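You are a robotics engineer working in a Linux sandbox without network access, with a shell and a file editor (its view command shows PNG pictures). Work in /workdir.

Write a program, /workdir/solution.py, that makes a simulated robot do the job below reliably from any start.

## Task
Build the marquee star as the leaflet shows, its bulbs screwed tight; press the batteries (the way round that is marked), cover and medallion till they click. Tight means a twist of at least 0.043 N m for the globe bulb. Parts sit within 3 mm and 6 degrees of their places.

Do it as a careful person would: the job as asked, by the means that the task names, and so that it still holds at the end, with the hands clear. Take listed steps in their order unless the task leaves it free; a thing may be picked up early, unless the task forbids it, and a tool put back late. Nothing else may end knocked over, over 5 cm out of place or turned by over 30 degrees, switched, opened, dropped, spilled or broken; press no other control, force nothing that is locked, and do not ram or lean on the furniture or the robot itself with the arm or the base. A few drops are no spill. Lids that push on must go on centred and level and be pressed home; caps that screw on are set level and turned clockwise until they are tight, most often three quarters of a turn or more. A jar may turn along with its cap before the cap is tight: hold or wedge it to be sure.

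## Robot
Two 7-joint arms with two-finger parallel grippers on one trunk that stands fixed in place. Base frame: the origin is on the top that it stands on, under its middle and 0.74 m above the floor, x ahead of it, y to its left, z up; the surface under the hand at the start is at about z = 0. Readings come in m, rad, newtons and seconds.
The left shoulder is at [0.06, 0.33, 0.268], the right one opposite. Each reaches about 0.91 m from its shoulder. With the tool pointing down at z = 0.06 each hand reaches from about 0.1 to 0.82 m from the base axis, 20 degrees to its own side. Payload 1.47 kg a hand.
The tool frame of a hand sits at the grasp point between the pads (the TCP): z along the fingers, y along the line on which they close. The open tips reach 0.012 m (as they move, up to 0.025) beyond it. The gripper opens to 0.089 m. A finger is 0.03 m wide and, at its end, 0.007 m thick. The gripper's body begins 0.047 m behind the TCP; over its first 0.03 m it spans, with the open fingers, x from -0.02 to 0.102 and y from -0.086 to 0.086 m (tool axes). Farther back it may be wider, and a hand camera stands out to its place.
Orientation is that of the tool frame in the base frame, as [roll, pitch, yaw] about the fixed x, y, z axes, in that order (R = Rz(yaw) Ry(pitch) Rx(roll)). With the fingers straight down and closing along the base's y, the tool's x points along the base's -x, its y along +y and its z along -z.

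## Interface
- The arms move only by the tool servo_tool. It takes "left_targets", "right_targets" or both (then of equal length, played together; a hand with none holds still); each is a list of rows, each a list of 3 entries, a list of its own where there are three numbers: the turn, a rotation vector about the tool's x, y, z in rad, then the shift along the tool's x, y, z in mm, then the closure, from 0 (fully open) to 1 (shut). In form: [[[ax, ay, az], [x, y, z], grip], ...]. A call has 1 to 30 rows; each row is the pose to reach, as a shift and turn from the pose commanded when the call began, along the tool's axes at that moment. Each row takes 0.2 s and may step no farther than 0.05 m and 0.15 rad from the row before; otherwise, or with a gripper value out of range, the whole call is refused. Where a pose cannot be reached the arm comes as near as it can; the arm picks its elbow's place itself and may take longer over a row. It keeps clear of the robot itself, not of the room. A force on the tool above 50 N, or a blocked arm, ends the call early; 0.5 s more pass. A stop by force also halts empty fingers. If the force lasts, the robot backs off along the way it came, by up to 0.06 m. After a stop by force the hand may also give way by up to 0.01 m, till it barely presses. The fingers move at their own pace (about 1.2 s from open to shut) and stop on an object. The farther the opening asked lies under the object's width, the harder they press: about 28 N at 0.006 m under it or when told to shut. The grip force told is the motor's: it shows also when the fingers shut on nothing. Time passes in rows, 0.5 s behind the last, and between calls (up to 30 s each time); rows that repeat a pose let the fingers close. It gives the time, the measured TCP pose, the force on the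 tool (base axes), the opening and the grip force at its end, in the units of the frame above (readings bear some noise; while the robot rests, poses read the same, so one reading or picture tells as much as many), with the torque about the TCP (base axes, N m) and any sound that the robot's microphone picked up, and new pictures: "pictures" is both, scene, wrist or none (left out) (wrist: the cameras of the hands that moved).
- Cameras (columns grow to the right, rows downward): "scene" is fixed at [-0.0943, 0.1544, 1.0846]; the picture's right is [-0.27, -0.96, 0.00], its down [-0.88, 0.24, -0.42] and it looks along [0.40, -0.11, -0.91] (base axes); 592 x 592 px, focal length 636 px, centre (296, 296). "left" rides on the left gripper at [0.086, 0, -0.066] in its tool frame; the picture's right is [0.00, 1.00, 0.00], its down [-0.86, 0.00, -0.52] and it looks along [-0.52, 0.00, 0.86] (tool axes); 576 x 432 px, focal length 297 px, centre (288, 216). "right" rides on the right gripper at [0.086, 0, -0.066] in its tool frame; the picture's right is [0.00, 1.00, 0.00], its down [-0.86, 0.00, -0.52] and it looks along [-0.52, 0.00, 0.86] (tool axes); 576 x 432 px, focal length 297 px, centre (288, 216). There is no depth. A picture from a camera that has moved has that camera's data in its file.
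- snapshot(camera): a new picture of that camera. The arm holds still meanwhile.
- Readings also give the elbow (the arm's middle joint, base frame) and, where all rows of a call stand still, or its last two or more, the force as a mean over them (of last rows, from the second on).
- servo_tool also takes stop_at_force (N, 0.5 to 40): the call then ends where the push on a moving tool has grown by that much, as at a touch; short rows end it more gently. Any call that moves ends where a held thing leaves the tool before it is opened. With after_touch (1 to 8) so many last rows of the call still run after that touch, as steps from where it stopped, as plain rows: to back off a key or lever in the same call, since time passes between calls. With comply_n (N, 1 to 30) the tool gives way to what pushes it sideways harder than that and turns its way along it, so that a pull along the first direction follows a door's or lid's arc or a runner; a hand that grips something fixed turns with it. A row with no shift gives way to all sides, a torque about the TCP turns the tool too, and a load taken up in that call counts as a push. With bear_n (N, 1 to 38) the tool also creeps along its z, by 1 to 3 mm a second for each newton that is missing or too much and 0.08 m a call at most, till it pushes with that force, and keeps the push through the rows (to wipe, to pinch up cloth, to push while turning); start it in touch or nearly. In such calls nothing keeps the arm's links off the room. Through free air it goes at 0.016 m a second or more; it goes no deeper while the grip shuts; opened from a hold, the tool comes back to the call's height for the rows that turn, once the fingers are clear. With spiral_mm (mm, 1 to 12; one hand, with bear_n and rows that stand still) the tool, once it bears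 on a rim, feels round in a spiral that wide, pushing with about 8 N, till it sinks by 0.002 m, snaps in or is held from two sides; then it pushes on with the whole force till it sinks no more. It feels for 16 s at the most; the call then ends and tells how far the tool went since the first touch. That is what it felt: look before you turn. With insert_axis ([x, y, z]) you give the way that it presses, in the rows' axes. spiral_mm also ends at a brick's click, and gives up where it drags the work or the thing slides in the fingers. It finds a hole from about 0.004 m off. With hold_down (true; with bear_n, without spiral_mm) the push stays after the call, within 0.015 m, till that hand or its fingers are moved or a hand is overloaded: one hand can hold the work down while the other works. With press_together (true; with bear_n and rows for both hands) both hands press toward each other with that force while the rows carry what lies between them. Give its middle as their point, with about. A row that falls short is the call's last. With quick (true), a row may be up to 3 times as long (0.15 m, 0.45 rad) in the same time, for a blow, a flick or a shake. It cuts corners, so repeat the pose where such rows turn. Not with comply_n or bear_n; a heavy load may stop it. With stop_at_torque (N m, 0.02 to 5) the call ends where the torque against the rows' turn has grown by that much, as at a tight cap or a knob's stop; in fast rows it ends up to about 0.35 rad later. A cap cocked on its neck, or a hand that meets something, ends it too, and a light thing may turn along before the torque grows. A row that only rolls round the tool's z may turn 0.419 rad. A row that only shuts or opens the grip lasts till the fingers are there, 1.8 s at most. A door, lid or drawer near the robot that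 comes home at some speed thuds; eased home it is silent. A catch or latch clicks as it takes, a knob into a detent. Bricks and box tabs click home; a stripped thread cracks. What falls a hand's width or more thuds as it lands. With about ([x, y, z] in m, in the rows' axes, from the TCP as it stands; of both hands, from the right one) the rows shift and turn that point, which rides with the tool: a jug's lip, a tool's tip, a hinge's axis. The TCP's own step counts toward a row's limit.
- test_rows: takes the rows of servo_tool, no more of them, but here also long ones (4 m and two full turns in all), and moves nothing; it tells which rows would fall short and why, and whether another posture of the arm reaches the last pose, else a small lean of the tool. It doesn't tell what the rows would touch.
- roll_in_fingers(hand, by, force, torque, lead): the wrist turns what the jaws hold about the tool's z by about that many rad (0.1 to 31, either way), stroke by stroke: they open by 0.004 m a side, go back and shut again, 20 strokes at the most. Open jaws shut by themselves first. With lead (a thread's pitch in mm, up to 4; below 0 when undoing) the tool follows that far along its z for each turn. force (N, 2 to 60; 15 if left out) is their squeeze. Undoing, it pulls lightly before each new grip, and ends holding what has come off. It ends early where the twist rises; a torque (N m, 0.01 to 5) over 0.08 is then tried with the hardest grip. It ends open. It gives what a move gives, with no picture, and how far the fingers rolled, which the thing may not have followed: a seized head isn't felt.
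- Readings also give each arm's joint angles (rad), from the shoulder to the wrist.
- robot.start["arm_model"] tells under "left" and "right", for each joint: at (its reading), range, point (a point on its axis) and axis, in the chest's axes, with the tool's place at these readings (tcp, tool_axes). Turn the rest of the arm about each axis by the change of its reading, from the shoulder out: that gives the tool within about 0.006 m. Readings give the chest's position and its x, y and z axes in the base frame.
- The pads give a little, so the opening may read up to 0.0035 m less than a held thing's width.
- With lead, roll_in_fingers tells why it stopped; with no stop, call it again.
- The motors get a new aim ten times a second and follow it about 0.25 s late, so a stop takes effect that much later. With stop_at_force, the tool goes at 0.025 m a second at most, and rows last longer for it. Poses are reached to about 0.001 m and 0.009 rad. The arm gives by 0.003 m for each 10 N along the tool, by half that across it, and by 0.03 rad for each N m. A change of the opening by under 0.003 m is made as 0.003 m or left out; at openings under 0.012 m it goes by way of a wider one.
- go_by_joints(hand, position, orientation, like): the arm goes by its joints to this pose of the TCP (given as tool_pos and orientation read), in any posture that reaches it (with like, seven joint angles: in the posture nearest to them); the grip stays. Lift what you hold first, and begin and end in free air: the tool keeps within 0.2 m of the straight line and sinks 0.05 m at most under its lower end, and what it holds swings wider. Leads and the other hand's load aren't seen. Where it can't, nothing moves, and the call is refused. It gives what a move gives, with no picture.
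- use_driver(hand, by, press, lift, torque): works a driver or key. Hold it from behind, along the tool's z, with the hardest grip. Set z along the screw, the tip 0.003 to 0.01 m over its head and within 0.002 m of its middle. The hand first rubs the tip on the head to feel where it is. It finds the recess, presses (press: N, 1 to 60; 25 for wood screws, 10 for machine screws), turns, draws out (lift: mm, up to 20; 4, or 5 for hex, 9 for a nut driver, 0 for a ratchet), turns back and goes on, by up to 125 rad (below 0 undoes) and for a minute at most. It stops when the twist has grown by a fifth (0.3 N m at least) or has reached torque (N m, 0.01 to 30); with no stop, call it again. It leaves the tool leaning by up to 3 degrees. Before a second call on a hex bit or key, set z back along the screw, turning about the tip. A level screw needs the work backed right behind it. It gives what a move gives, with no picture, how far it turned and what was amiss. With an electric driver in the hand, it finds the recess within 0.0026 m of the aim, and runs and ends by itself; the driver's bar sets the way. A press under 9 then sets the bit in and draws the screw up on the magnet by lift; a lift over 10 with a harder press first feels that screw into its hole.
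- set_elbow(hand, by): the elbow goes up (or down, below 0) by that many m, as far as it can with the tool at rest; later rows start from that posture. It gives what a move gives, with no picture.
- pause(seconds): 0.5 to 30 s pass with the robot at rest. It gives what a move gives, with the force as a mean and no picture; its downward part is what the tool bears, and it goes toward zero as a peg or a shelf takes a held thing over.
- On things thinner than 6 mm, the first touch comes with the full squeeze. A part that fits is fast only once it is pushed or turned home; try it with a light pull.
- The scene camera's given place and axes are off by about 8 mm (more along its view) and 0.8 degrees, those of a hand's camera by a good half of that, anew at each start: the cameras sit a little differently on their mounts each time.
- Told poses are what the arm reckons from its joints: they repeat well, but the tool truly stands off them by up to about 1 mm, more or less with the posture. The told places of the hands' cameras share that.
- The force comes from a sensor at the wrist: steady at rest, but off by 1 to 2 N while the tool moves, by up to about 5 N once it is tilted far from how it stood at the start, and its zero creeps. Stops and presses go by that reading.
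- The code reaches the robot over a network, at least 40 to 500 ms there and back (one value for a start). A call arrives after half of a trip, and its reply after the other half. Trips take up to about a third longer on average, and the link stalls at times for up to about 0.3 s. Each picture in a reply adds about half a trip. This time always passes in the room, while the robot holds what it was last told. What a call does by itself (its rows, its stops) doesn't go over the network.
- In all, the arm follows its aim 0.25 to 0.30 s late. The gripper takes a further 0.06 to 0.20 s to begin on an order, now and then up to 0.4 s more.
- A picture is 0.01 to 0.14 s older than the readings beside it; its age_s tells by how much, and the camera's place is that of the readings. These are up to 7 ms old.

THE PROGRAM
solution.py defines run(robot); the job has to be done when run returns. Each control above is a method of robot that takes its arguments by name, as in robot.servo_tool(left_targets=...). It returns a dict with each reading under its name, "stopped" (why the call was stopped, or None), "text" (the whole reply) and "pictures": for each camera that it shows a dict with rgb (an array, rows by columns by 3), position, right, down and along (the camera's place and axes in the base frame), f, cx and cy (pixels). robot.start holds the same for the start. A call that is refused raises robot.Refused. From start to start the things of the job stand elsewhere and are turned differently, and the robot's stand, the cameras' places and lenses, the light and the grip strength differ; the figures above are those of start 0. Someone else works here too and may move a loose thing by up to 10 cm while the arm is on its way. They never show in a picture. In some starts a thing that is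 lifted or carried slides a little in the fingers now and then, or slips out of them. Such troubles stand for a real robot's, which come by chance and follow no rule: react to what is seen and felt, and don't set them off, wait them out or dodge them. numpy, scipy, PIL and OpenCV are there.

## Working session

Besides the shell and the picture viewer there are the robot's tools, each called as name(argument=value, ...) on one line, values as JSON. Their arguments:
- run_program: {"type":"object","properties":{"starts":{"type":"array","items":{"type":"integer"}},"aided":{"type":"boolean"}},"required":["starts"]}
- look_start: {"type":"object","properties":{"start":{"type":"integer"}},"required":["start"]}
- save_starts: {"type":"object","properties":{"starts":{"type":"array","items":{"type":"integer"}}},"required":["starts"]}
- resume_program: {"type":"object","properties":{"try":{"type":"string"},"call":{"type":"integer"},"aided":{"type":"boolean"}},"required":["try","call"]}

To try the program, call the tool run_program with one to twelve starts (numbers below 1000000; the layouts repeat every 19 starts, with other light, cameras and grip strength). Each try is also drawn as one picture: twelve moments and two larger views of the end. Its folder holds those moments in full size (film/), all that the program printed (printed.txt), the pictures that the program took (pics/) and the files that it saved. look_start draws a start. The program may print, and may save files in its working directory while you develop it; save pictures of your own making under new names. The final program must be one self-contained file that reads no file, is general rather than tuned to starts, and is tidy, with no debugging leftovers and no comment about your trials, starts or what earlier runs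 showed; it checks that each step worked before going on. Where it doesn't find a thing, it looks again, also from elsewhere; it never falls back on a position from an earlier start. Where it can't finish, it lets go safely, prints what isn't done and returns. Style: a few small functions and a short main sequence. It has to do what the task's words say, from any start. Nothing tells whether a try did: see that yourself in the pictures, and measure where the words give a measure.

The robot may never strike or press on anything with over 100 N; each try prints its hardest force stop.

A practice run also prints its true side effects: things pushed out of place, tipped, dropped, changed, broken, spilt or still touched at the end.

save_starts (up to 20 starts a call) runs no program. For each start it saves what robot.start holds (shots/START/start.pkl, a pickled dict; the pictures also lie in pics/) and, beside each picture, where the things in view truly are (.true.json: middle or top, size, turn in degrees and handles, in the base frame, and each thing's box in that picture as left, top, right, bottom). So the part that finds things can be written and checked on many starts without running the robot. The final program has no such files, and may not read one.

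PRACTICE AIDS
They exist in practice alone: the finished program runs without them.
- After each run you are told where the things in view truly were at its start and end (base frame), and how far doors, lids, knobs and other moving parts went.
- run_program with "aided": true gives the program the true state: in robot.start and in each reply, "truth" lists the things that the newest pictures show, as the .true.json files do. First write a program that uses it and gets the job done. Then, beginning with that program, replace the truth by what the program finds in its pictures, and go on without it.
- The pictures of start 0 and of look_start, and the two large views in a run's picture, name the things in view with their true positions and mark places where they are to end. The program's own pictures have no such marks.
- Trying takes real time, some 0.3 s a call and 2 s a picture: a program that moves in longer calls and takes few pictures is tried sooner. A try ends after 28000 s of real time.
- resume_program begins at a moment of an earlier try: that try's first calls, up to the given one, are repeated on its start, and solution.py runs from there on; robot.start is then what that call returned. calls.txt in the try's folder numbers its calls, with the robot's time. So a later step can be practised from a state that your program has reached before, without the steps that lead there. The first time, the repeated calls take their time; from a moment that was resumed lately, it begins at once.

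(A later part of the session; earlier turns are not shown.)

View /workdir/tmp/sc2.png

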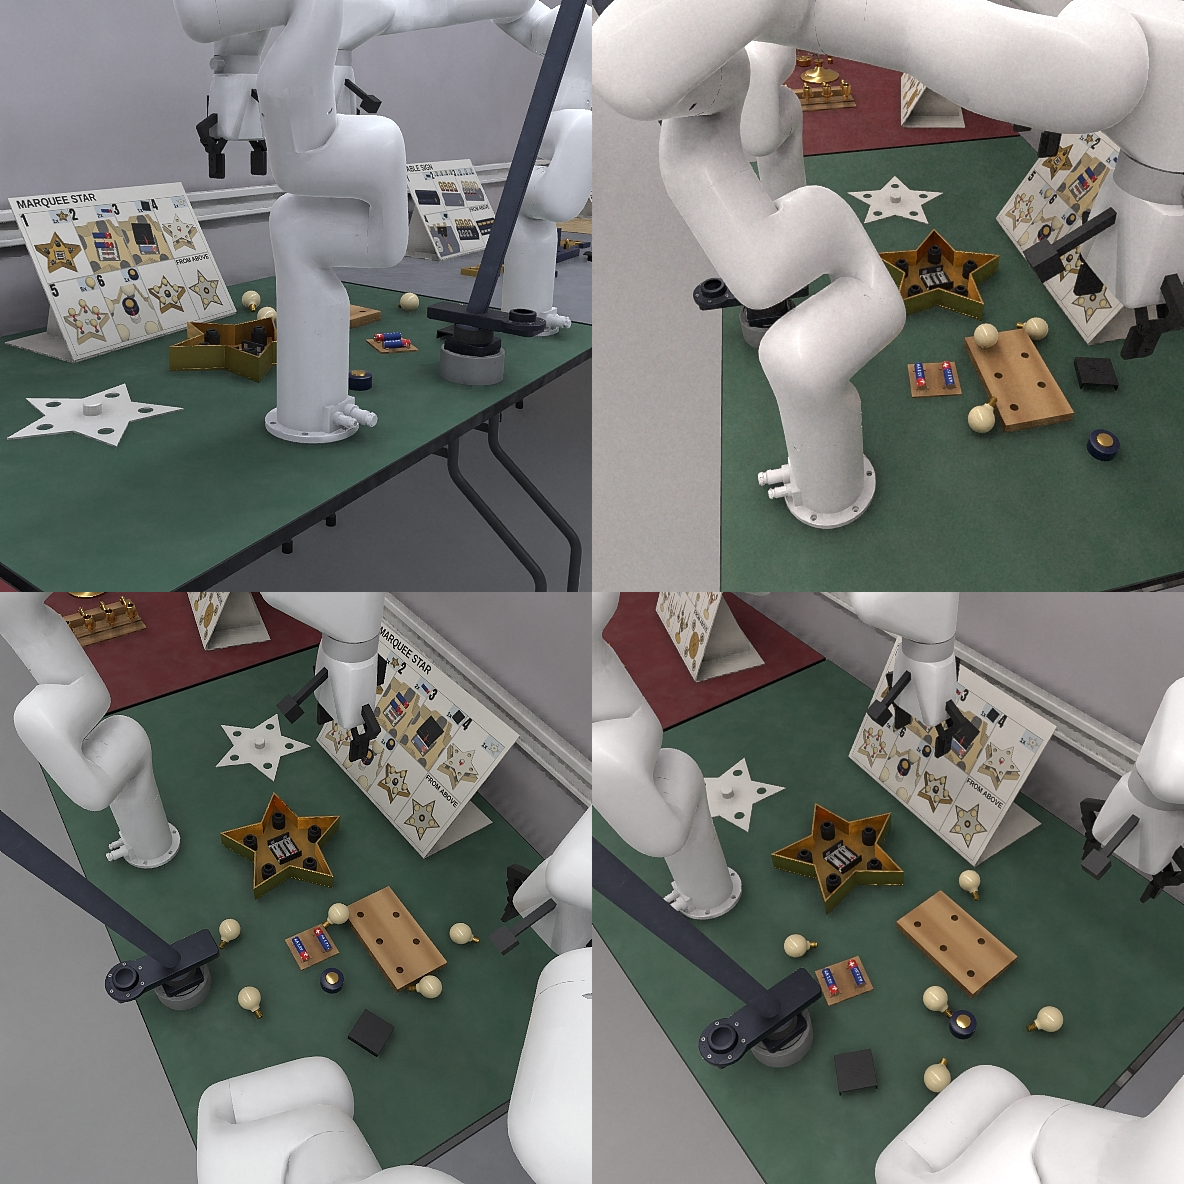

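View /workdir/tmp/sc3.png

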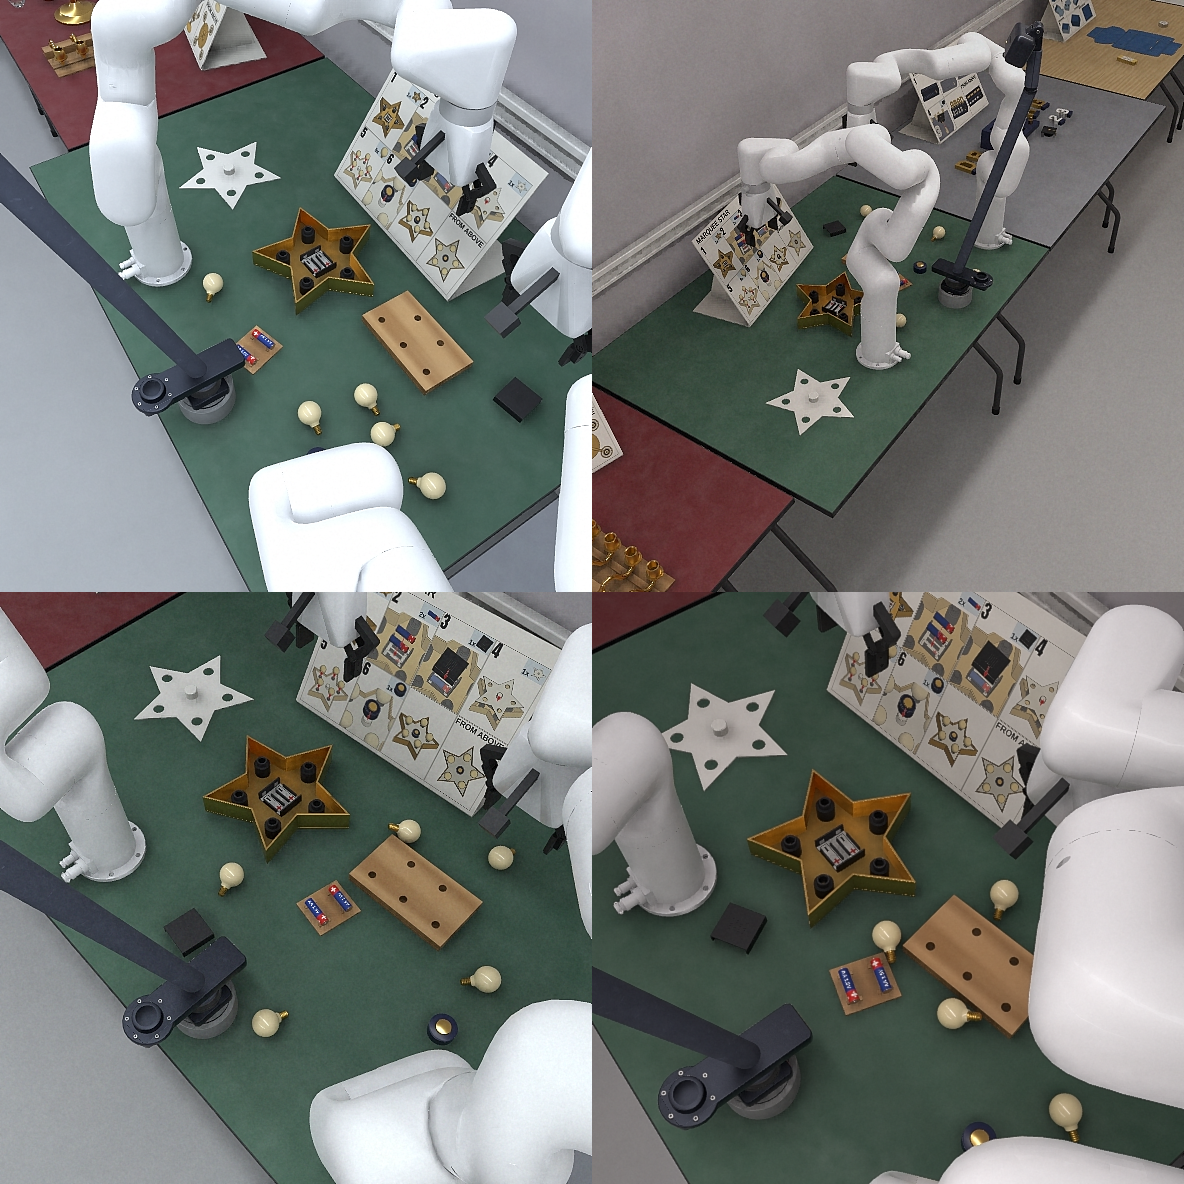

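View /workdir/tmp/sc4.png

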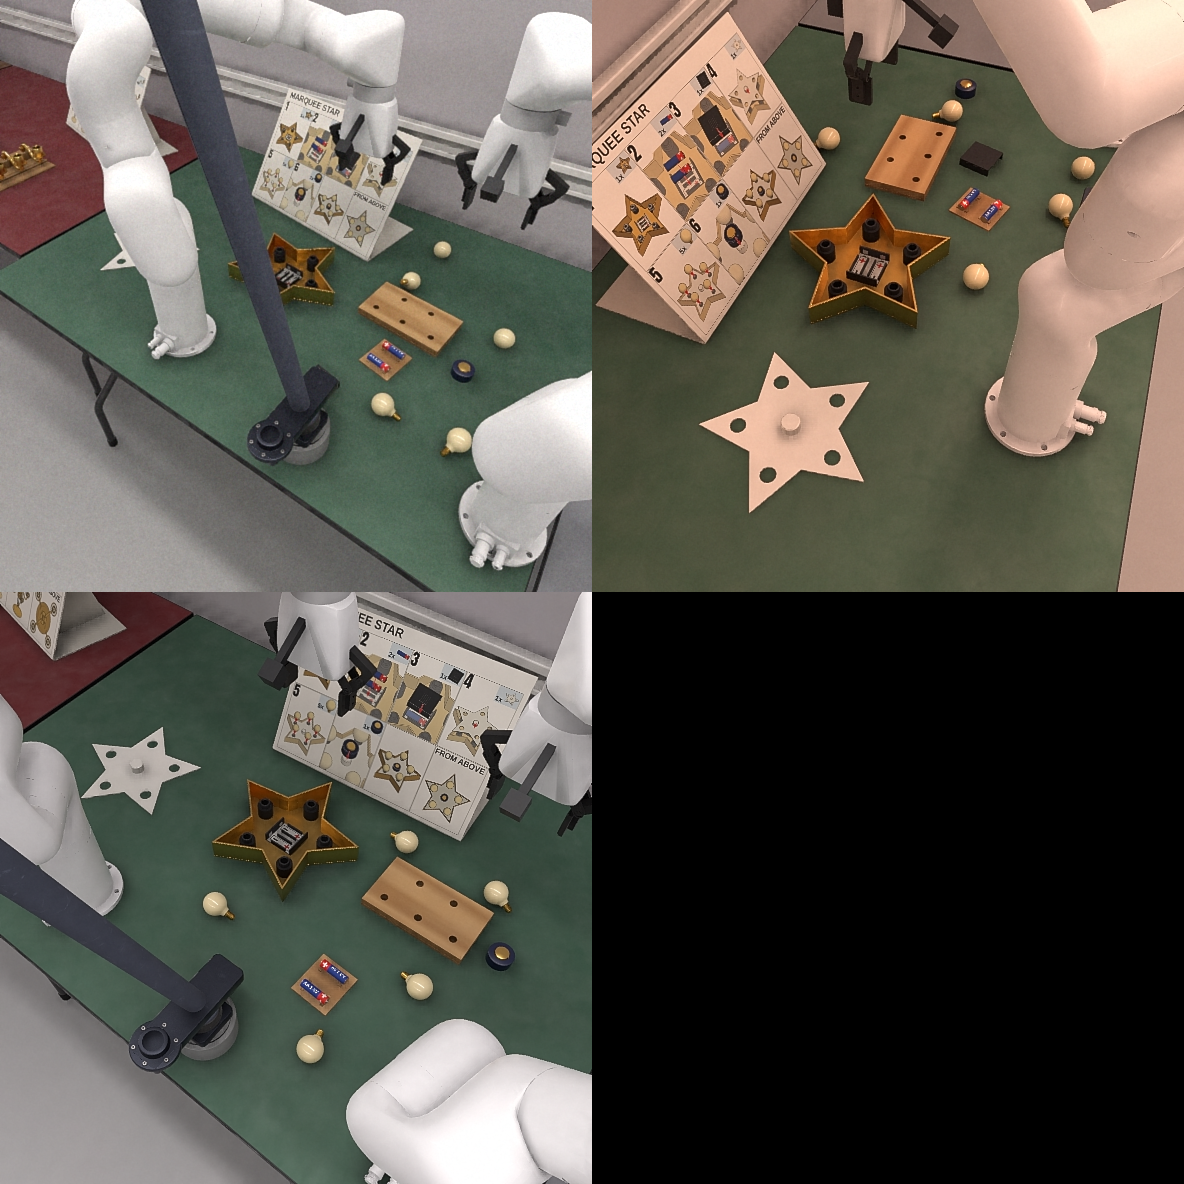

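```bash
cd /workdir; python3 -c "
import pickle,numpy as np
for s in range(19):
    d=pickle.load(open(f'shots/{s}/start.pkl','rb'))
    am=d['arm_model']
    print(s,d['chest position'],np.round(d['chest axes'][0],2),am['left']['point'][0],am['right']['point'][0],d['left_orientation'],d['right_orientation'],d['pictures']['left']['f'],d['pictures']['right']['f'],d['pictures']['left']['rgb'].shape,d['pictures']['scene']['rgb'].shape, d['left_joint angles'][6],d['right_joint angles'][6])
"
```

```text
0 [-0.0001, 0.0001, 0.2681] [1. 0. 0.] [0.06, 0.33, 0.0] [0.06, -0.33, 0.0] [-3.141, 0.0, -3.14] [3.141, 0.0, -3.141] 297.0 297.0 (432, 576, 3) (592, 592, 3) -2.491 -2.531
1 [0.0, -0.0, 0.2679] [1. 0. 0.] [0.06, 0.33, 0.0] [0.06, -0.33, 0.0] [3.141, 0.0, 3.141] [-3.141, 0.0, -3.142] 297.0 297.0 (432, 576, 3) (592, 592, 3) -2.349 1.593
2 [0.0, 0.0001, 0.268] [1. 0. 0.] [0.06, 0.33, 0.0] [0.06, -0.33, 0.0] [3.142, -0.002, -3.14] [3.142, 0.0, -3.142] 297.0 297.0 (432, 576, 3) (592, 592, 3) -2.56 -2.609
3 [0.0002, 0.0001, 0.2681] [1. 0. 0.] [0.06, 0.33, 0.0] [0.06, -0.33, 0.0] [3.141, 0.0, -3.142] [3.141, 0.0, -3.141] 297.0 297.0 (432, 576, 3) (592, 592, 3) -2.569 -2.559
4 [-0.0001, -0.0001, 0.2679] [1. 0. 0.] [0.06, 0.33, 0.0] [0.06, -0.33, 0.0] [-3.139, -0.002, 3.142] [-3.141, 0.0, -3.141] 297.0 297.0 (432, 576, 3) (592, 592, 3) -2.445 -2.424
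5 [-0.0001, 0.0001, 0.268] [1. 0. 0.] [0.06, 0.33, 0.0] [0.06, -0.33, 0.0] [-3.141, 0.0, 3.141] [3.14, 0.002, -3.14] 297.0 297.0 (432, 576, 3) (592, 592, 3) -2.658 -2.447
6 [-0.0001, -0.0001, 0.2679] [1. 0. 0.] [0.06, 0.33, 0.0] [0.06, -0.33, 0.0] [-3.14, 0.001, -3.14] [-3.141, 0.0, 3.141] 297.0 297.0 (432, 576, 3) (592, 592, 3) -2.684 -2.459
7 [-0.0, -0.0, 0.2681] [1. 0. 0.] [0.06, 0.33, 0.0] [0.06, -0.33, 0.0] [3.141, 0.0, -3.14] [3.142, 0.0, -3.141] 297.0 297.0 (432, 576, 3) (592, 592, 3) -2.717 -2.426
8 [0.0001, -0.0001, 0.268] [1. 0. 0.] [0.06, 0.33, 0.0] [0.06, -0.33, 0.0] [-3.14, 0.002, -3.14] [3.142, 0.0, 3.14] 297.0 297.0 (432, 576, 3) (592, 592, 3) -2.395 -2.449
9 [0.0, 0.0, 0.2681] [1. 0. 0.] [0.06, 0.33, 0.0] [0.06, -0.33, 0.0] [3.141, 0.0, 3.142] [-3.14, 0.002, -3.14] 297.0 297.0 (432, 576, 3) (592, 592, 3) -2.473 2.597
10 [-0.0001, -0.0001, 0.268] [1. 0. 0.] [0.06, 0.33, 0.0] [0.06, -0.33, 0.0] [3.14, -0.002, -3.141] [-3.142, 0.0, -3.142] 297.0 297.0 (432, 576, 3) (592, 592, 3) -2.464 -2.562
11 [0.0001, -0.0001, 0.2679] [1. 0. 0.] [0.06, 0.33, 0.0] [0.06, -0.33, 0.0] [-3.14, 0.0, -3.14] [-3.14, 0.0, -3.142] 297.0 297.0 (432, 576, 3) (592, 592, 3) -2.665 -2.396
12 [0.0002, -0.0001, 0.2681] [1. 0. 0.] [0.06, 0.33, 0.0] [0.06, -0.33, 0.0] [-3.141, 0.0, -3.14] [-3.142, 0.0, -3.141] 297.0 297.0 (432, 576, 3) (592, 592, 3) -2.396 -2.391
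13 [0.0, -0.0001, 0.268] [1. 0. 0.] [0.06, 0.33, 0.0] [0.06, -0.33, 0.0] [-3.14, -0.002, -3.141] [3.141, 0.0, 3.141] 297.0 297.0 (432, 576, 3) (592, 592, 3) 2.805 -2.461
14 [0.0002, 0.0001, 0.268] [1. 0. 0.] [0.06, 0.33, 0.0] [0.06, -0.33, 0.0] [-3.142, 0.0, 3.141] [3.141, 0.0, 3.141] 297.0 297.0 (432, 576, 3) (592, 592, 3) -2.506 -2.55
15 [-0.0, -0.0001, 0.268] [1. 0. 0.] [0.06, 0.33, 0.0] [0.06, -0.33, 0.0] [-3.141, 0.0, 3.141] [3.142, 0.0, 3.141] 297.0 297.0 (432, 576, 3) (592, 592, 3) -2.515 -2.47
16 [0.0, 0.0001, 0.2681] [1. 0. 0.] [0.06, 0.33, 0.0] [0.06, -0.33, 0.0] [-3.138, -0.004, -3.14] [3.135, 0.004, -3.135] 297.0 297.0 (432, 576, 3) (592, 592, 3) -2.658 -2.409
17 [0.0002, 0.0002, 0.2682] [1. 0. 0.] [0.06, 0.33, 0.0] [0.06, -0.33, 0.0] [-3.141, 0.0, -3.142] [-3.141, 0.0, -3.141] 297.0 297.0 (432, 576, 3) (592, 592, 3) -2.459 -2.541
18 [0.0001, -0.0002, 0.268] [1. 0. 0.] [0.06, 0.33, 0.0] [0.06, -0.33, 0.0] [-3.142, 0.0, -3.14] [3.138, -0.003, 3.139] 297.0 297.0 (432, 576, 3) (592, 592, 3) -2.456 -2.421
```

```bash
cd /workdir; mkdir -p dev; cat > dev/base0.py <<'E'
import numpy as np, cv2, pickle, os, time
from scipy.spatial.transform import Rotation as Rot

def rz(a): return Rot.from_euler('z',a).as_matrix()
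def ry(a): return Rot.from_euler('y',a).as_matrix()
def rx(a): return Rot.from_euler('x',a).as_matrix()
DOWN=np.diag([-1.,1,-1])
CAMP=np.array([0.086,0,-0.066])
class H:
    def __init__(s,robot,name):
        s.robot=robot; s.n=name; s.r=robot.start; s.g=0.0
    @property
    def p(s): return np.array(s.r[s.n+'_tool_pos'])
    @property
    def R(s): return Rot.from_euler('xyz',s.r[s.n+'_orientation']).as_matrix()
    @property
    def w(s): return s.r[s.n+'_gripper_width']
    def show(s,tag=''):
        r=s.r;n=s.n
        print(tag,'t',r['time'],'p',r[n+'_tool_pos'],'o',r[n+'_orientation'],'F',r[n+'_wrist_force'],'T',r[n+'_wrist_torque'],'w',r[n+'_gripper_width'],r[n+'_grip_force'],'q',r[n+'_joint angles'],'STOP',r['stopped'],[l for l in r['text'].split('\n') if not l.startswith(('left_','right_','time','chest'))])
    def go(s,p=None,R=None,g=None,step=0.03,astep=0.12,**kw):
        p=s.p if p is None else np.array(p,float); R=s.R if R is None else R
        if g is not None: s.g=g
        while True:
            d=s.R.T@(p-s.p); a=Rot.from_matrix(s.R.T@R).as_rotvec()
            n=max(1,int(np.ceil(max(np.linalg.norm(d)/step,np.linalg.norm(a)/astep))))
            rows=[[list(a*k/n),list(d*k/n*1000),s.g] for k in range(1,min(n,30)+1)]
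            s.r=s.robot.servo_tool(**{s.n+'_targets':rows},**kw)
            if n<=30 or s.r['stopped']: return s.r
    def grip(s,g):
        s.g=g
        s.r=s.robot.servo_tool(**{s.n+'_targets':[[[0,0,0],[0,0,0],g]]*2})
    def snap(s,name):
        r=s.robot.snapshot(camera=s.n)
        pic=r['pictures'][s.n]
        pickle.dump(dict(pic=pic,p=s.p,R=s.R,truth=r.get('truth'),w=s.w),open(name+'.pkl','wb'))
        cv2.imwrite(name+'.png',pic['rgb'][...,::-1])
        return r
    def view(s,target,dist,yaw,lean,name):
        # lean: camera axis angle from vertical, toward yaw
        R=rz(yaw)@ry(-(lean-0.541))@DOWN
        along=R@np.array([-0.515,0,0.857])
        p=np.array(target)-along*dist-R@CAMP
        s.go(p,R); s.show(name)
        return s.snap(name)
E
cat dev/base0.py > solution.py; cat >> solution.py <<'E'
def run(robot):
    print(os.getcwd(), os.listdir('.'), os.path.exists('/workdir/dev'), os.cpu_count())
    L=H(robot,'left'); R=H(robot,'right')
    print(robot.start.keys()); print(robot.start.get('truth'))
    c=np.array([0.62,0.203,0.133]); u=np.array([-0.12,0.99,0]); up=np.array([0.53,0.06,0.85])
    r=L.view(c,0.26,0.12,1.0,'leaf_all')
    print(r.keys(), r['text'])
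    k=0
    for a,b in [(0.1,0.06),(0,0.06),(-0.1,0.06),(-0.1,-0.04),(0,-0.04),(0.1,-0.04)]:
        L.view(c+u*a+up*b,0.16,0.12,0.9,'leaf%d'%k);k+=1
    L.go([0.4,0.17,0.2])
    L.view([0.345,0.17,0.02],0.25,0,0.2,'shell0')
    L.view([0.345,0.17,0.02],0.15,0,0.541,'shell1')
    L.view([0.345,0.17,0.02],0.15,-0.8,0.541,'shell2')
    L.view([0.345,0.17,0.02],0.15,-1.57,0.541,'shell3')
    L.go([0.35,0.3,0.2])
    L.view([0.335,0.465,0.0],0.25,0,0.3,'face0')
    L.view([0.335,0.465,0.0],0.15,0,0.8,'face1')
    R.view([0.249,-0.186,0.01],0.14,0,0.541,'cover0')
    R.view([0.249,-0.186,0.01],0.14,0.4,0.9,'cover1')
    R.go([0.28,-0.15,0.12])
    R.view([0.249,-0.186,0.01],0.14,1.95,0.9,'cover2')
    R.view([0.193,-0.035,0.01],0.14,1.2,0.541,'bat0')
    R.go([0.28,-0.15,0.12])
    R.view([0.477,-0.29,0.02],0.15,0.6,0.541,'bulb0')
    R.go([0.5,-0.2,0.12])
    R.view([0.597,-0.133,0.02],0.14,0.6,0.8,'medal0')
    R.view([0.382,-0.105,0.02],0.2,0,0.4,'holder0')
E
```

```text
(no output)
```

run_program(starts=[0], aided=true)

```text
start 0: the program ran to its end; ended at 58 s after 45 calls; force stops 0; side effects: none; picture: runs/002_start0/film.png
truly, at the start (base frame, m): star shell middle [0.345, 0.17, 0.021], turned -90.0 degrees; star face middle [0.335, 0.465, 0.01], turned -175.0 degrees; battery middle [0.171, -0.027, 0.011], turned -110.0 degrees; battery middle [0.215, -0.043, 0.011], turned 70.0 degrees; battery cover middle [0.249, -0.186, 0.008], turned 22.0 degrees; globe bulb middle [0.477, -0.29, 0.016], turned -126.0 degrees; globe bulb middle [0.108, -0.165, 0.016], turned -127.0 degrees; globe bulb middle [0.29, -0.367, 0.016], turned -95.0 degrees; globe bulb middle [0.381, 0.025, 0.022], turned 111.0 degrees; globe bulb middle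 [0.175, -0.326, 0.016], turned -114.0 degrees; medallion middle [0.597, -0.133, 0.013], turned 59.0 degrees; leaflet middle [0.632, 0.203, 0.133], turned -83.0 degrees; bulb holder middle [0.382, -0.105, 0.01], turned -90.0 degrees; battery rest middle [0.193, -0.035, 0.004], turned -110.0 degrees
truly, at the end (base frame, m): star shell middle [0.345, 0.17, 0.021], turned -90.0 degrees; star face middle [0.335, 0.465, 0.01], turned -175.0 degrees; battery middle [0.171, -0.027, 0.011], turned -110.0 degrees; battery middle [0.215, -0.043, 0.011], turned 70.0 degrees; battery cover middle [0.249, -0.186, 0.008], turned 22.0 degrees; globe bulb middle [0.477, -0.29, 0.016], turned -126.0 degrees; globe bulb middle [0.108, -0.165, 0.016], turned -127.0 degrees; globe bulb middle [0.29, -0.367, 0.016], turned -95.0 degrees; globe bulb middle [0.381, 0.025, 0.022], turned 111.0 degrees; globe bulb middle [0.175, -0.326, 0.016], turned -114.0 degrees; medallion middle [0.597, -0.133, 0.013], turned 59.0 degrees; bulb holder middle [0.382, -0.105, 0.01], turned -90.0 degrees; battery rest middle [0.193, -0.035, 0.004], turned -110.0 degrees; leaflet middle [0.632, 0.203, 0.133], turned -83.0 degrees
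0.2, 0.1, 0.3] T [0.0, 0.01, 0.0] w 0.0887 0.1 q [1.323, -1.674, -1.11, 2.388, -1.129, 2.154, -2.459] STOP None ["left joints allow a turn about the tool's z of: [0.698, -6.283]"]
face1 t 34.1 p [0.3272, 0.4658, 0.0627] o [3.138, 0.255, 3.14] F [-0.1, 0.0, -0.5] T [0.01, -0.03, 0.01] w 0.0887 0.0 q [0.618, -1.784, -1.515, 2.896, -1.663, 1.553, -2.786] STOP None ["left joints allow a turn about the tool's z of: [0.175, -5.76]"]
cover0 t 37.1 p [0.2624, -0.1863, 0.0635] o [-3.138, -0.002, 3.142] F [0.1, -0.3, 0.2] T [0.03, 0.01, 0.0] w 0.0887 0.0 q [1.091, -0.506, -0.6, 2.99, -0.482, 0.639, -2.194] STOP None ["right joints allow a turn about the tool's z of: [6.109, -1.222]"]
cover1 t 39.9 p [0.2489, -0.1879, 0.065] o [3.126, 0.26, -2.862] F [0.1, 0.0, -0.2] T [0.01, 0.0, 0.0] w 0.0887 0.1 q [1.323, -1.044, -1.059, 3.156, -1.346, 0.913, -1.927] STOP None ['right hand out of reach, approached as far as the arm can: row 5 (row 5: joint 4 at its end (1 is at the shoulder); short by 0.006 m and 0.157 rad)', "right joints allow a turn about the tool's z of: [0.0, -1.047]"]
cover2 t 44.2 p [0.2633, -0.1738, 0.0884] o [3.103, 0.326, -1.897] F [-0.1, -0.1, 0.2] T [0.01, -0.01, 0.0] w 0.0887 0.0 q [1.435, -1.876, -1.459, 3.032, -1.48, 1.559, -3.07] STOP None ['right hand out of reach, approached as far as the arm can: row 9 (row 9: joint 7 at its end (1 is at the shoulder); short by 0.005 m and 0.105 rad)', "right joints allow a turn about the tool's z of: [6.109, 0.0]"]
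bat0 t 46.7 p [0.1993, -0.022, 0.0618] o [-3.133, -0.007, -1.946] F [0.1, 0.1, -0.1] T [-0.01, 0.0, 0.0] w 0.0887 0.0 q [2.644, -1.393, -1.456, 2.581, -1.379, 1.492, -2.251] STOP None ["right joints allow a turn about the tool's z of: [5.934, -0.698]"]
bulb0 t 51.6 p [0.4849, -0.2853, 0.0831] o [3.14, 0.002, -2.541] F [-0.6, 0.1, 0.4] T [0.0, -0.07, 0.0] w 0.0887 0.0 q [1.869, -1.539, -1.412, 2.264, -1.443, 1.67, -2.742] STOP None ["right joints allow a turn about the tool's z of: [6.283, -0.175]"]
medal0 t 55.2 p [0.5972, -0.1333, 0.0752] o [-3.14, 0.257, -2.543] F [-0.3, 0.0, 0.1] T [0.01, -0.04, -0.01] w 0.0887 0.0 q [2.314, -1.56, -1.504, 1.95, -1.669, 1.408, -2.609] STOP None ["right joints allow a turn about the tool's z of: [5.76, -0.349]"]
holder0 t 58.0 p [0.3797, -0.1048, 0.1264] o [-3.14, -0.141, 3.136] F [0.3, -0.3, 0.3] T [0.03, 0.02, -0.01] w 0.0887 0.1 q [2.316, -1.452, -1.328, 2.253, -1.183, 1.696, -1.663] STOP None ["right joints allow a turn about the tool's z of: [5.585, -1.396]"]
```

```bash
cd /workdir; ls runs/002_start0 runs/002_start0/*/ | head -100 | tr '\n' ' '; head -c 1200 runs/002_start0/printed.txt; echo; grep -A22 "dict_keys" runs/002_start0/printed.txt | tail -8 | cut -c1-600; head -5 runs/002_start0/calls.txt; cat > tmp/mont.py <<'E'
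import sys,cv2,numpy as np
# mont.py out cols scale [rot] files...
out=sys.argv[1];cols=int(sys.argv[2]);sc=float(sys.argv[3]);fs=sys.argv[4:]
rot=False
if fs[0]=='rot': rot=True;fs=fs[1:]
ims=[cv2.imread(f) for f in fs]
if rot: ims=[i[::-1,::-1] for i in ims]
ims=[cv2.resize(i,None,fx=sc,fy=sc,interpolation=cv2.INTER_CUBIC if sc>1 else cv2.INTER_AREA) for i in ims]
h=max(i.shape[0] for i in ims);w=max(i.shape[1] for i in ims)
rows=(len(ims)+cols-1)//cols
M=np.zeros((rows*h,cols*w,3),np.uint8)
for k,i in enumerate(ims): M[k//cols*h:k//cols*h+i.shape[0],k%cols*w:k%cols*w+i.shape[1]]=i
cv2.imwrite(out,M)
E
cd runs/002_start0; python3 ../../tmp/mont.py ../../tmp/m.png 3 1 rot leaf[0-2].png leaf5.png leaf4.png leaf3.png
```

```text
runs/002_start0: bat0.pkl bat0.png bulb0.pkl bulb0.png calls.txt cover0.pkl cover0.png cover1.pkl cover1.png cover2.pkl cover2.png face0.pkl face0.png face1.pkl face1.png film film.png holder0.pkl holder0.png leaf0.pkl leaf0.png leaf1.pkl leaf1.png leaf2.pkl leaf2.png leaf3.pkl leaf3.png leaf4.pkl leaf4.png leaf5.pkl leaf5.png leaf_all.pkl leaf_all.png medal0.pkl medal0.png pics printed.txt shell0.pkl shell0.png shell1.pkl shell1.png shell2.pkl shell2.png shell3.pkl shell3.png solution.py  runs/002_start0/film/: 00_0s.png 01_7s.png 02_13s.png 03_20s.png 04_27s.png 05_34s.png 06_34s.png 07_40s.png 08_47s.png 09_52s.png 10_58s.png 11_58s.png  runs/002_start0/pics/: 000_left.json 000_left.png 000_right.json 000_right.png 000_scene.json 000_scene.png 002_left.json 002_left.png 004_left.json 004_left.png 007_left.json 007_left.png 009_left.json 009_left.png 011_left.json 011_left.png 014_left.json 014_left.png 016_left.json 016_left.png 020_left.json 020_left.png 022_left.json 022_left.png 024_left.json 024_left.png 027_left.json 027_left.png 030_left.json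 030_left.png 033_left.json 033_left.png 035_right.json 035_right.png 038_right.json 038_right.png 041_right.json /workdir/runs/002_start0 ['.link', 'solution.py', 'printed.txt', 'pics'] True 2
dict_keys(['stopped', 'text', 'time', 'left_tool_pos', 'left_orientation', 'left_wrist_force', 'left_wrist_torque', 'left_gripper_width', 'left_grip_force', 'left_joint angles', 'left_elbow', 'right_tool_pos', 'right_orientation', 'right_wrist_force', 'right_wrist_torque', 'right_gripper_width', 'right_grip_force', 'right_joint angles', 'right_elbow', 'chest position', 'chest axes', 'truth', 'pictures', 'arm_model'])
[{'name': 'star shell', 'centre': [0.345, 0.17, 0.021], 'size': [0.257, 0.244, 0.042], 'yaw': -90.0, 'tilt': 0, 'foot_top_z': [0.0, 0.042]}, {'name': 'star face', 'centre': [0.335, 0.465, 0.01], 'size': [0.238, 0.226, 0.019], 'yaw': -175.0, 'tilt': 0, 'foot_top_z': [0.0, 0.019]}, {'name': 'battery', 'centre': [0.171, -0.027, 0.011], 'size': [0.05, 0.014, 0.014], 'yaw': -110.0, 'tilt': 9, 'foot_top_z': [0.003, 0.019]}, {'name': 'battery', 'centre': [0.215, -0.043, 0.011], 'size': [0.05, 0.014, 0.014], 'yaw': 70.0, 'tilt': 9, 'foot_top_z': [0.003, 0.019]}, {'name': 'battery cover', 'centre': [0.249, -0.186, 0.008], 'size': [0.058, 0.058, 0.016], 'yaw': 22.0, 'tilt': 0, 'foot_top_z': [0.0, 0.0
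face1 t 34.1 p [0.3272, 0.4658, 0.0627] o [3.138, 0.255, 3.14] F [-0.1, 0.0, -0.5] T [0.01, -0.03, 0.01] w 0.0887 0.0 q [0.618, -1.784, -1.515, 2.896, -1.663, 1.553, -2.786] STOP None ["left joints allow a turn about the tool's z of: [0.175, -5.76]"]
cover0 t 37.1 p [0.2624, -0.1863, 0.0635] o [-3.138, -0.002, 3.142] F [0.1, -0.3, 0.2] T [0.03, 0.01, 0.0] w 0.0887 0.0 q [1.091, -0.506, -0.6, 2.99, -0.482, 0.639, -2.194] STOP None ["right joints allow a turn about the tool's z of: [6.109, -1.222]"]
cover1 t 39.9 p [0.2489, -0.1879, 0.065] o [3.126, 0.26, -2.862] F [0.1, 0.0, -0.2] T [0.01, 0.0, 0.0] w 0.0887 0.1 q [1.323, -1.044, -1.059, 3.156, -1.346, 0.913, -1.927] STOP None ['right hand out of reach, approached as far as the arm can: row 5 (row 5: joint 4 at its end (1 is at the shoulder); short by 0.006 m and 0.157 rad)', "right joints allow a turn about the tool's z of: [0.0, -1.047]"]
cover2 t 44.2 p [0.2633, -0.1738, 0.0884] o [3.103, 0.326, -1.897] F [-0.1, -0.1, 0.2] T [0.01, -0.01, 0.0] w 0.0887 0.0 q [1.435, -1.876, -1.459, 3.032, -1.48, 1.559, -3.07] STOP None ['right hand out of reach, approached as far as the arm can: row 9 (row 9: joint 7 at its end (1 is at the shoulder); short by 0.005 m and 0.105 rad)', "right joints allow a turn about the tool's z of: [6.109, 0.0]"]
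bat0 t 46.7 p [0.1993, -0.022, 0.0618] o [-3.133, -0.007, -1.946] F [0.1, 0.1, -0.1] T [-0.01, 0.0, 0.0] w 0.0887 0.0 q [2.644, -1.393, -1.456, 2.581, -1.379, 1.492, -2.251] STOP None ["right joints allow a turn about the tool's z of: [5.934, -0.698]"]
bulb0 t 51.6 p [0.4849, -0.2853, 0.0831] o [3.14, 0.002, -2.541] F [-0.6, 0.1, 0.4] T [0.0, -0.07, 0.0] w 0.0887 0.0 q [1.869, -1.539, -1.412, 2.264, -1.443, 1.67, -2.742] STOP None ["right joints allow a turn about the tool's z of: [6.283, -0.175]"]
medal0 t 55.2 p [0.5972, -0.1333, 0.0752] o [-3.14, 0.257, -2.543] F [-0.3, 0.0, 0.1] T [0.01, -0.04, -0.01] w 0.0887 0.0 q [2.314, -1.56, -1.504, 1.95, -1.669, 1.408, -2.609] STOP None ["right joints allow a turn about the tool's z of: [5.76, -0.349]"]
holder0 t 58.0 p [0.3797, -0.1048, 0.1264] o [-3.14, -0.141, 3.136] F [0.3, -0.3, 0.3] T [0.03, 0.02, -0.01] w 0.0887 0.1 q [2.316, -1.452, -1.328, 2.253, -1.183, 1.696, -1.663] STOP None ["right joints allow a turn about the tool's z of: [5.585, -1.396]"]
1 1.6 s servo_tool
2 1.8 s snapshot
3 4.0 s servo_tool
4 4.2 s snapshot
5 6.7 s servo_tool
```

View /workdir/tmp/m.png

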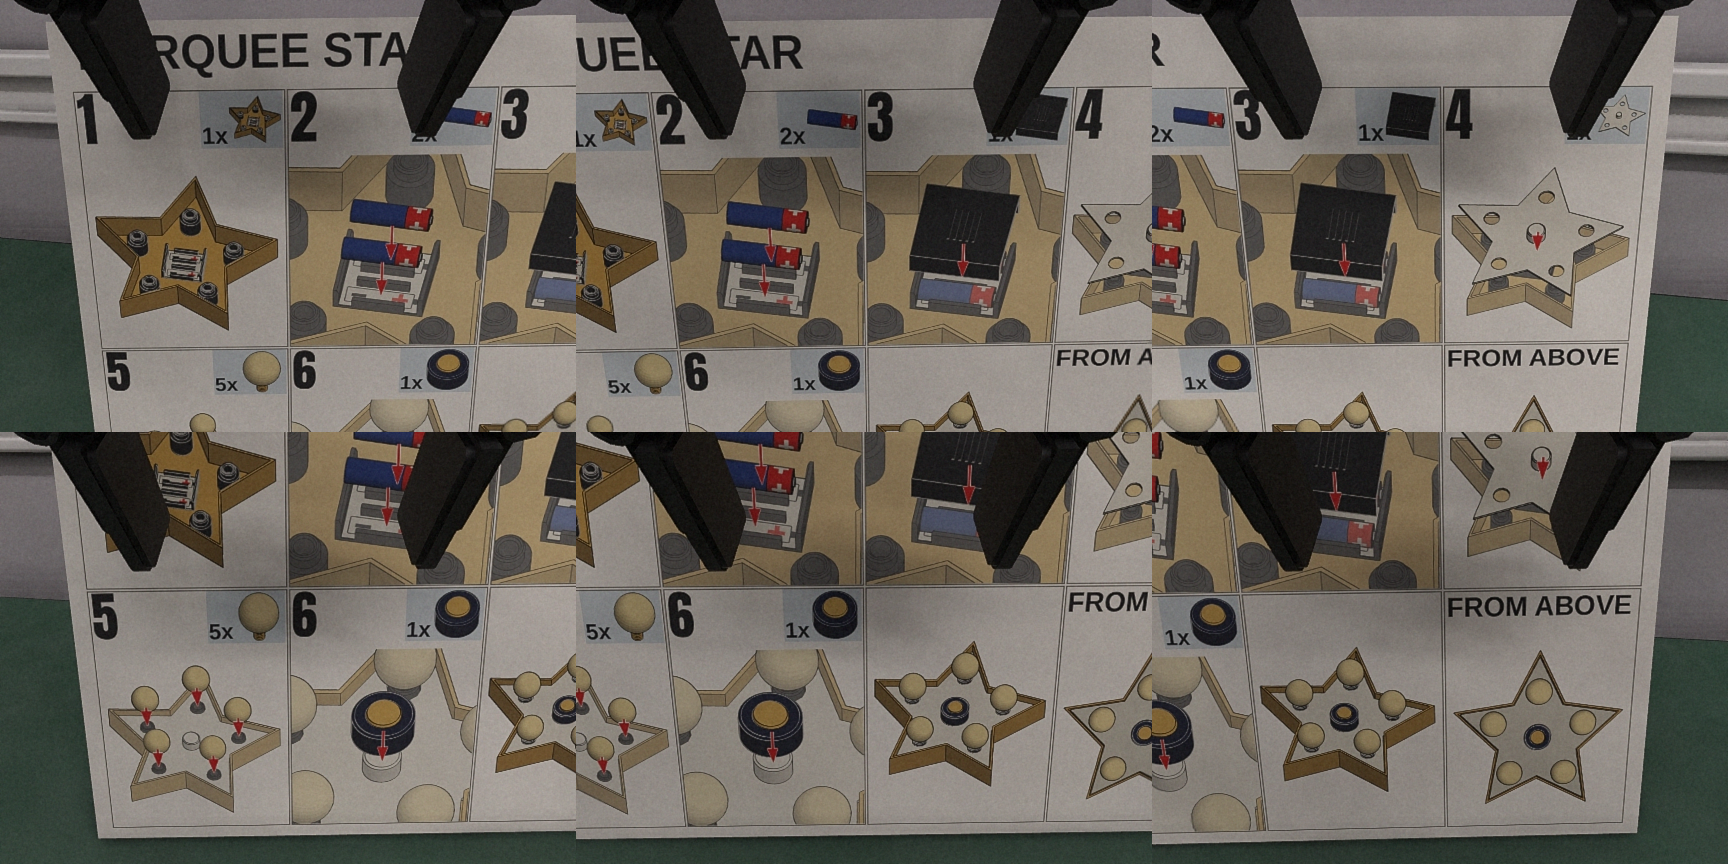

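```bash
cd /workdir/runs/002_start0; python3 ../../tmp/mont.py ../../tmp/m.png 2 1.3 shell[0-3].png;  python3 ../../tmp/mont.py ../../tmp/m2.png 3 1 face[01].png cover[012].png bat0.png bulb0.png medal0.png holder0.png
```

```text
(no output)
```

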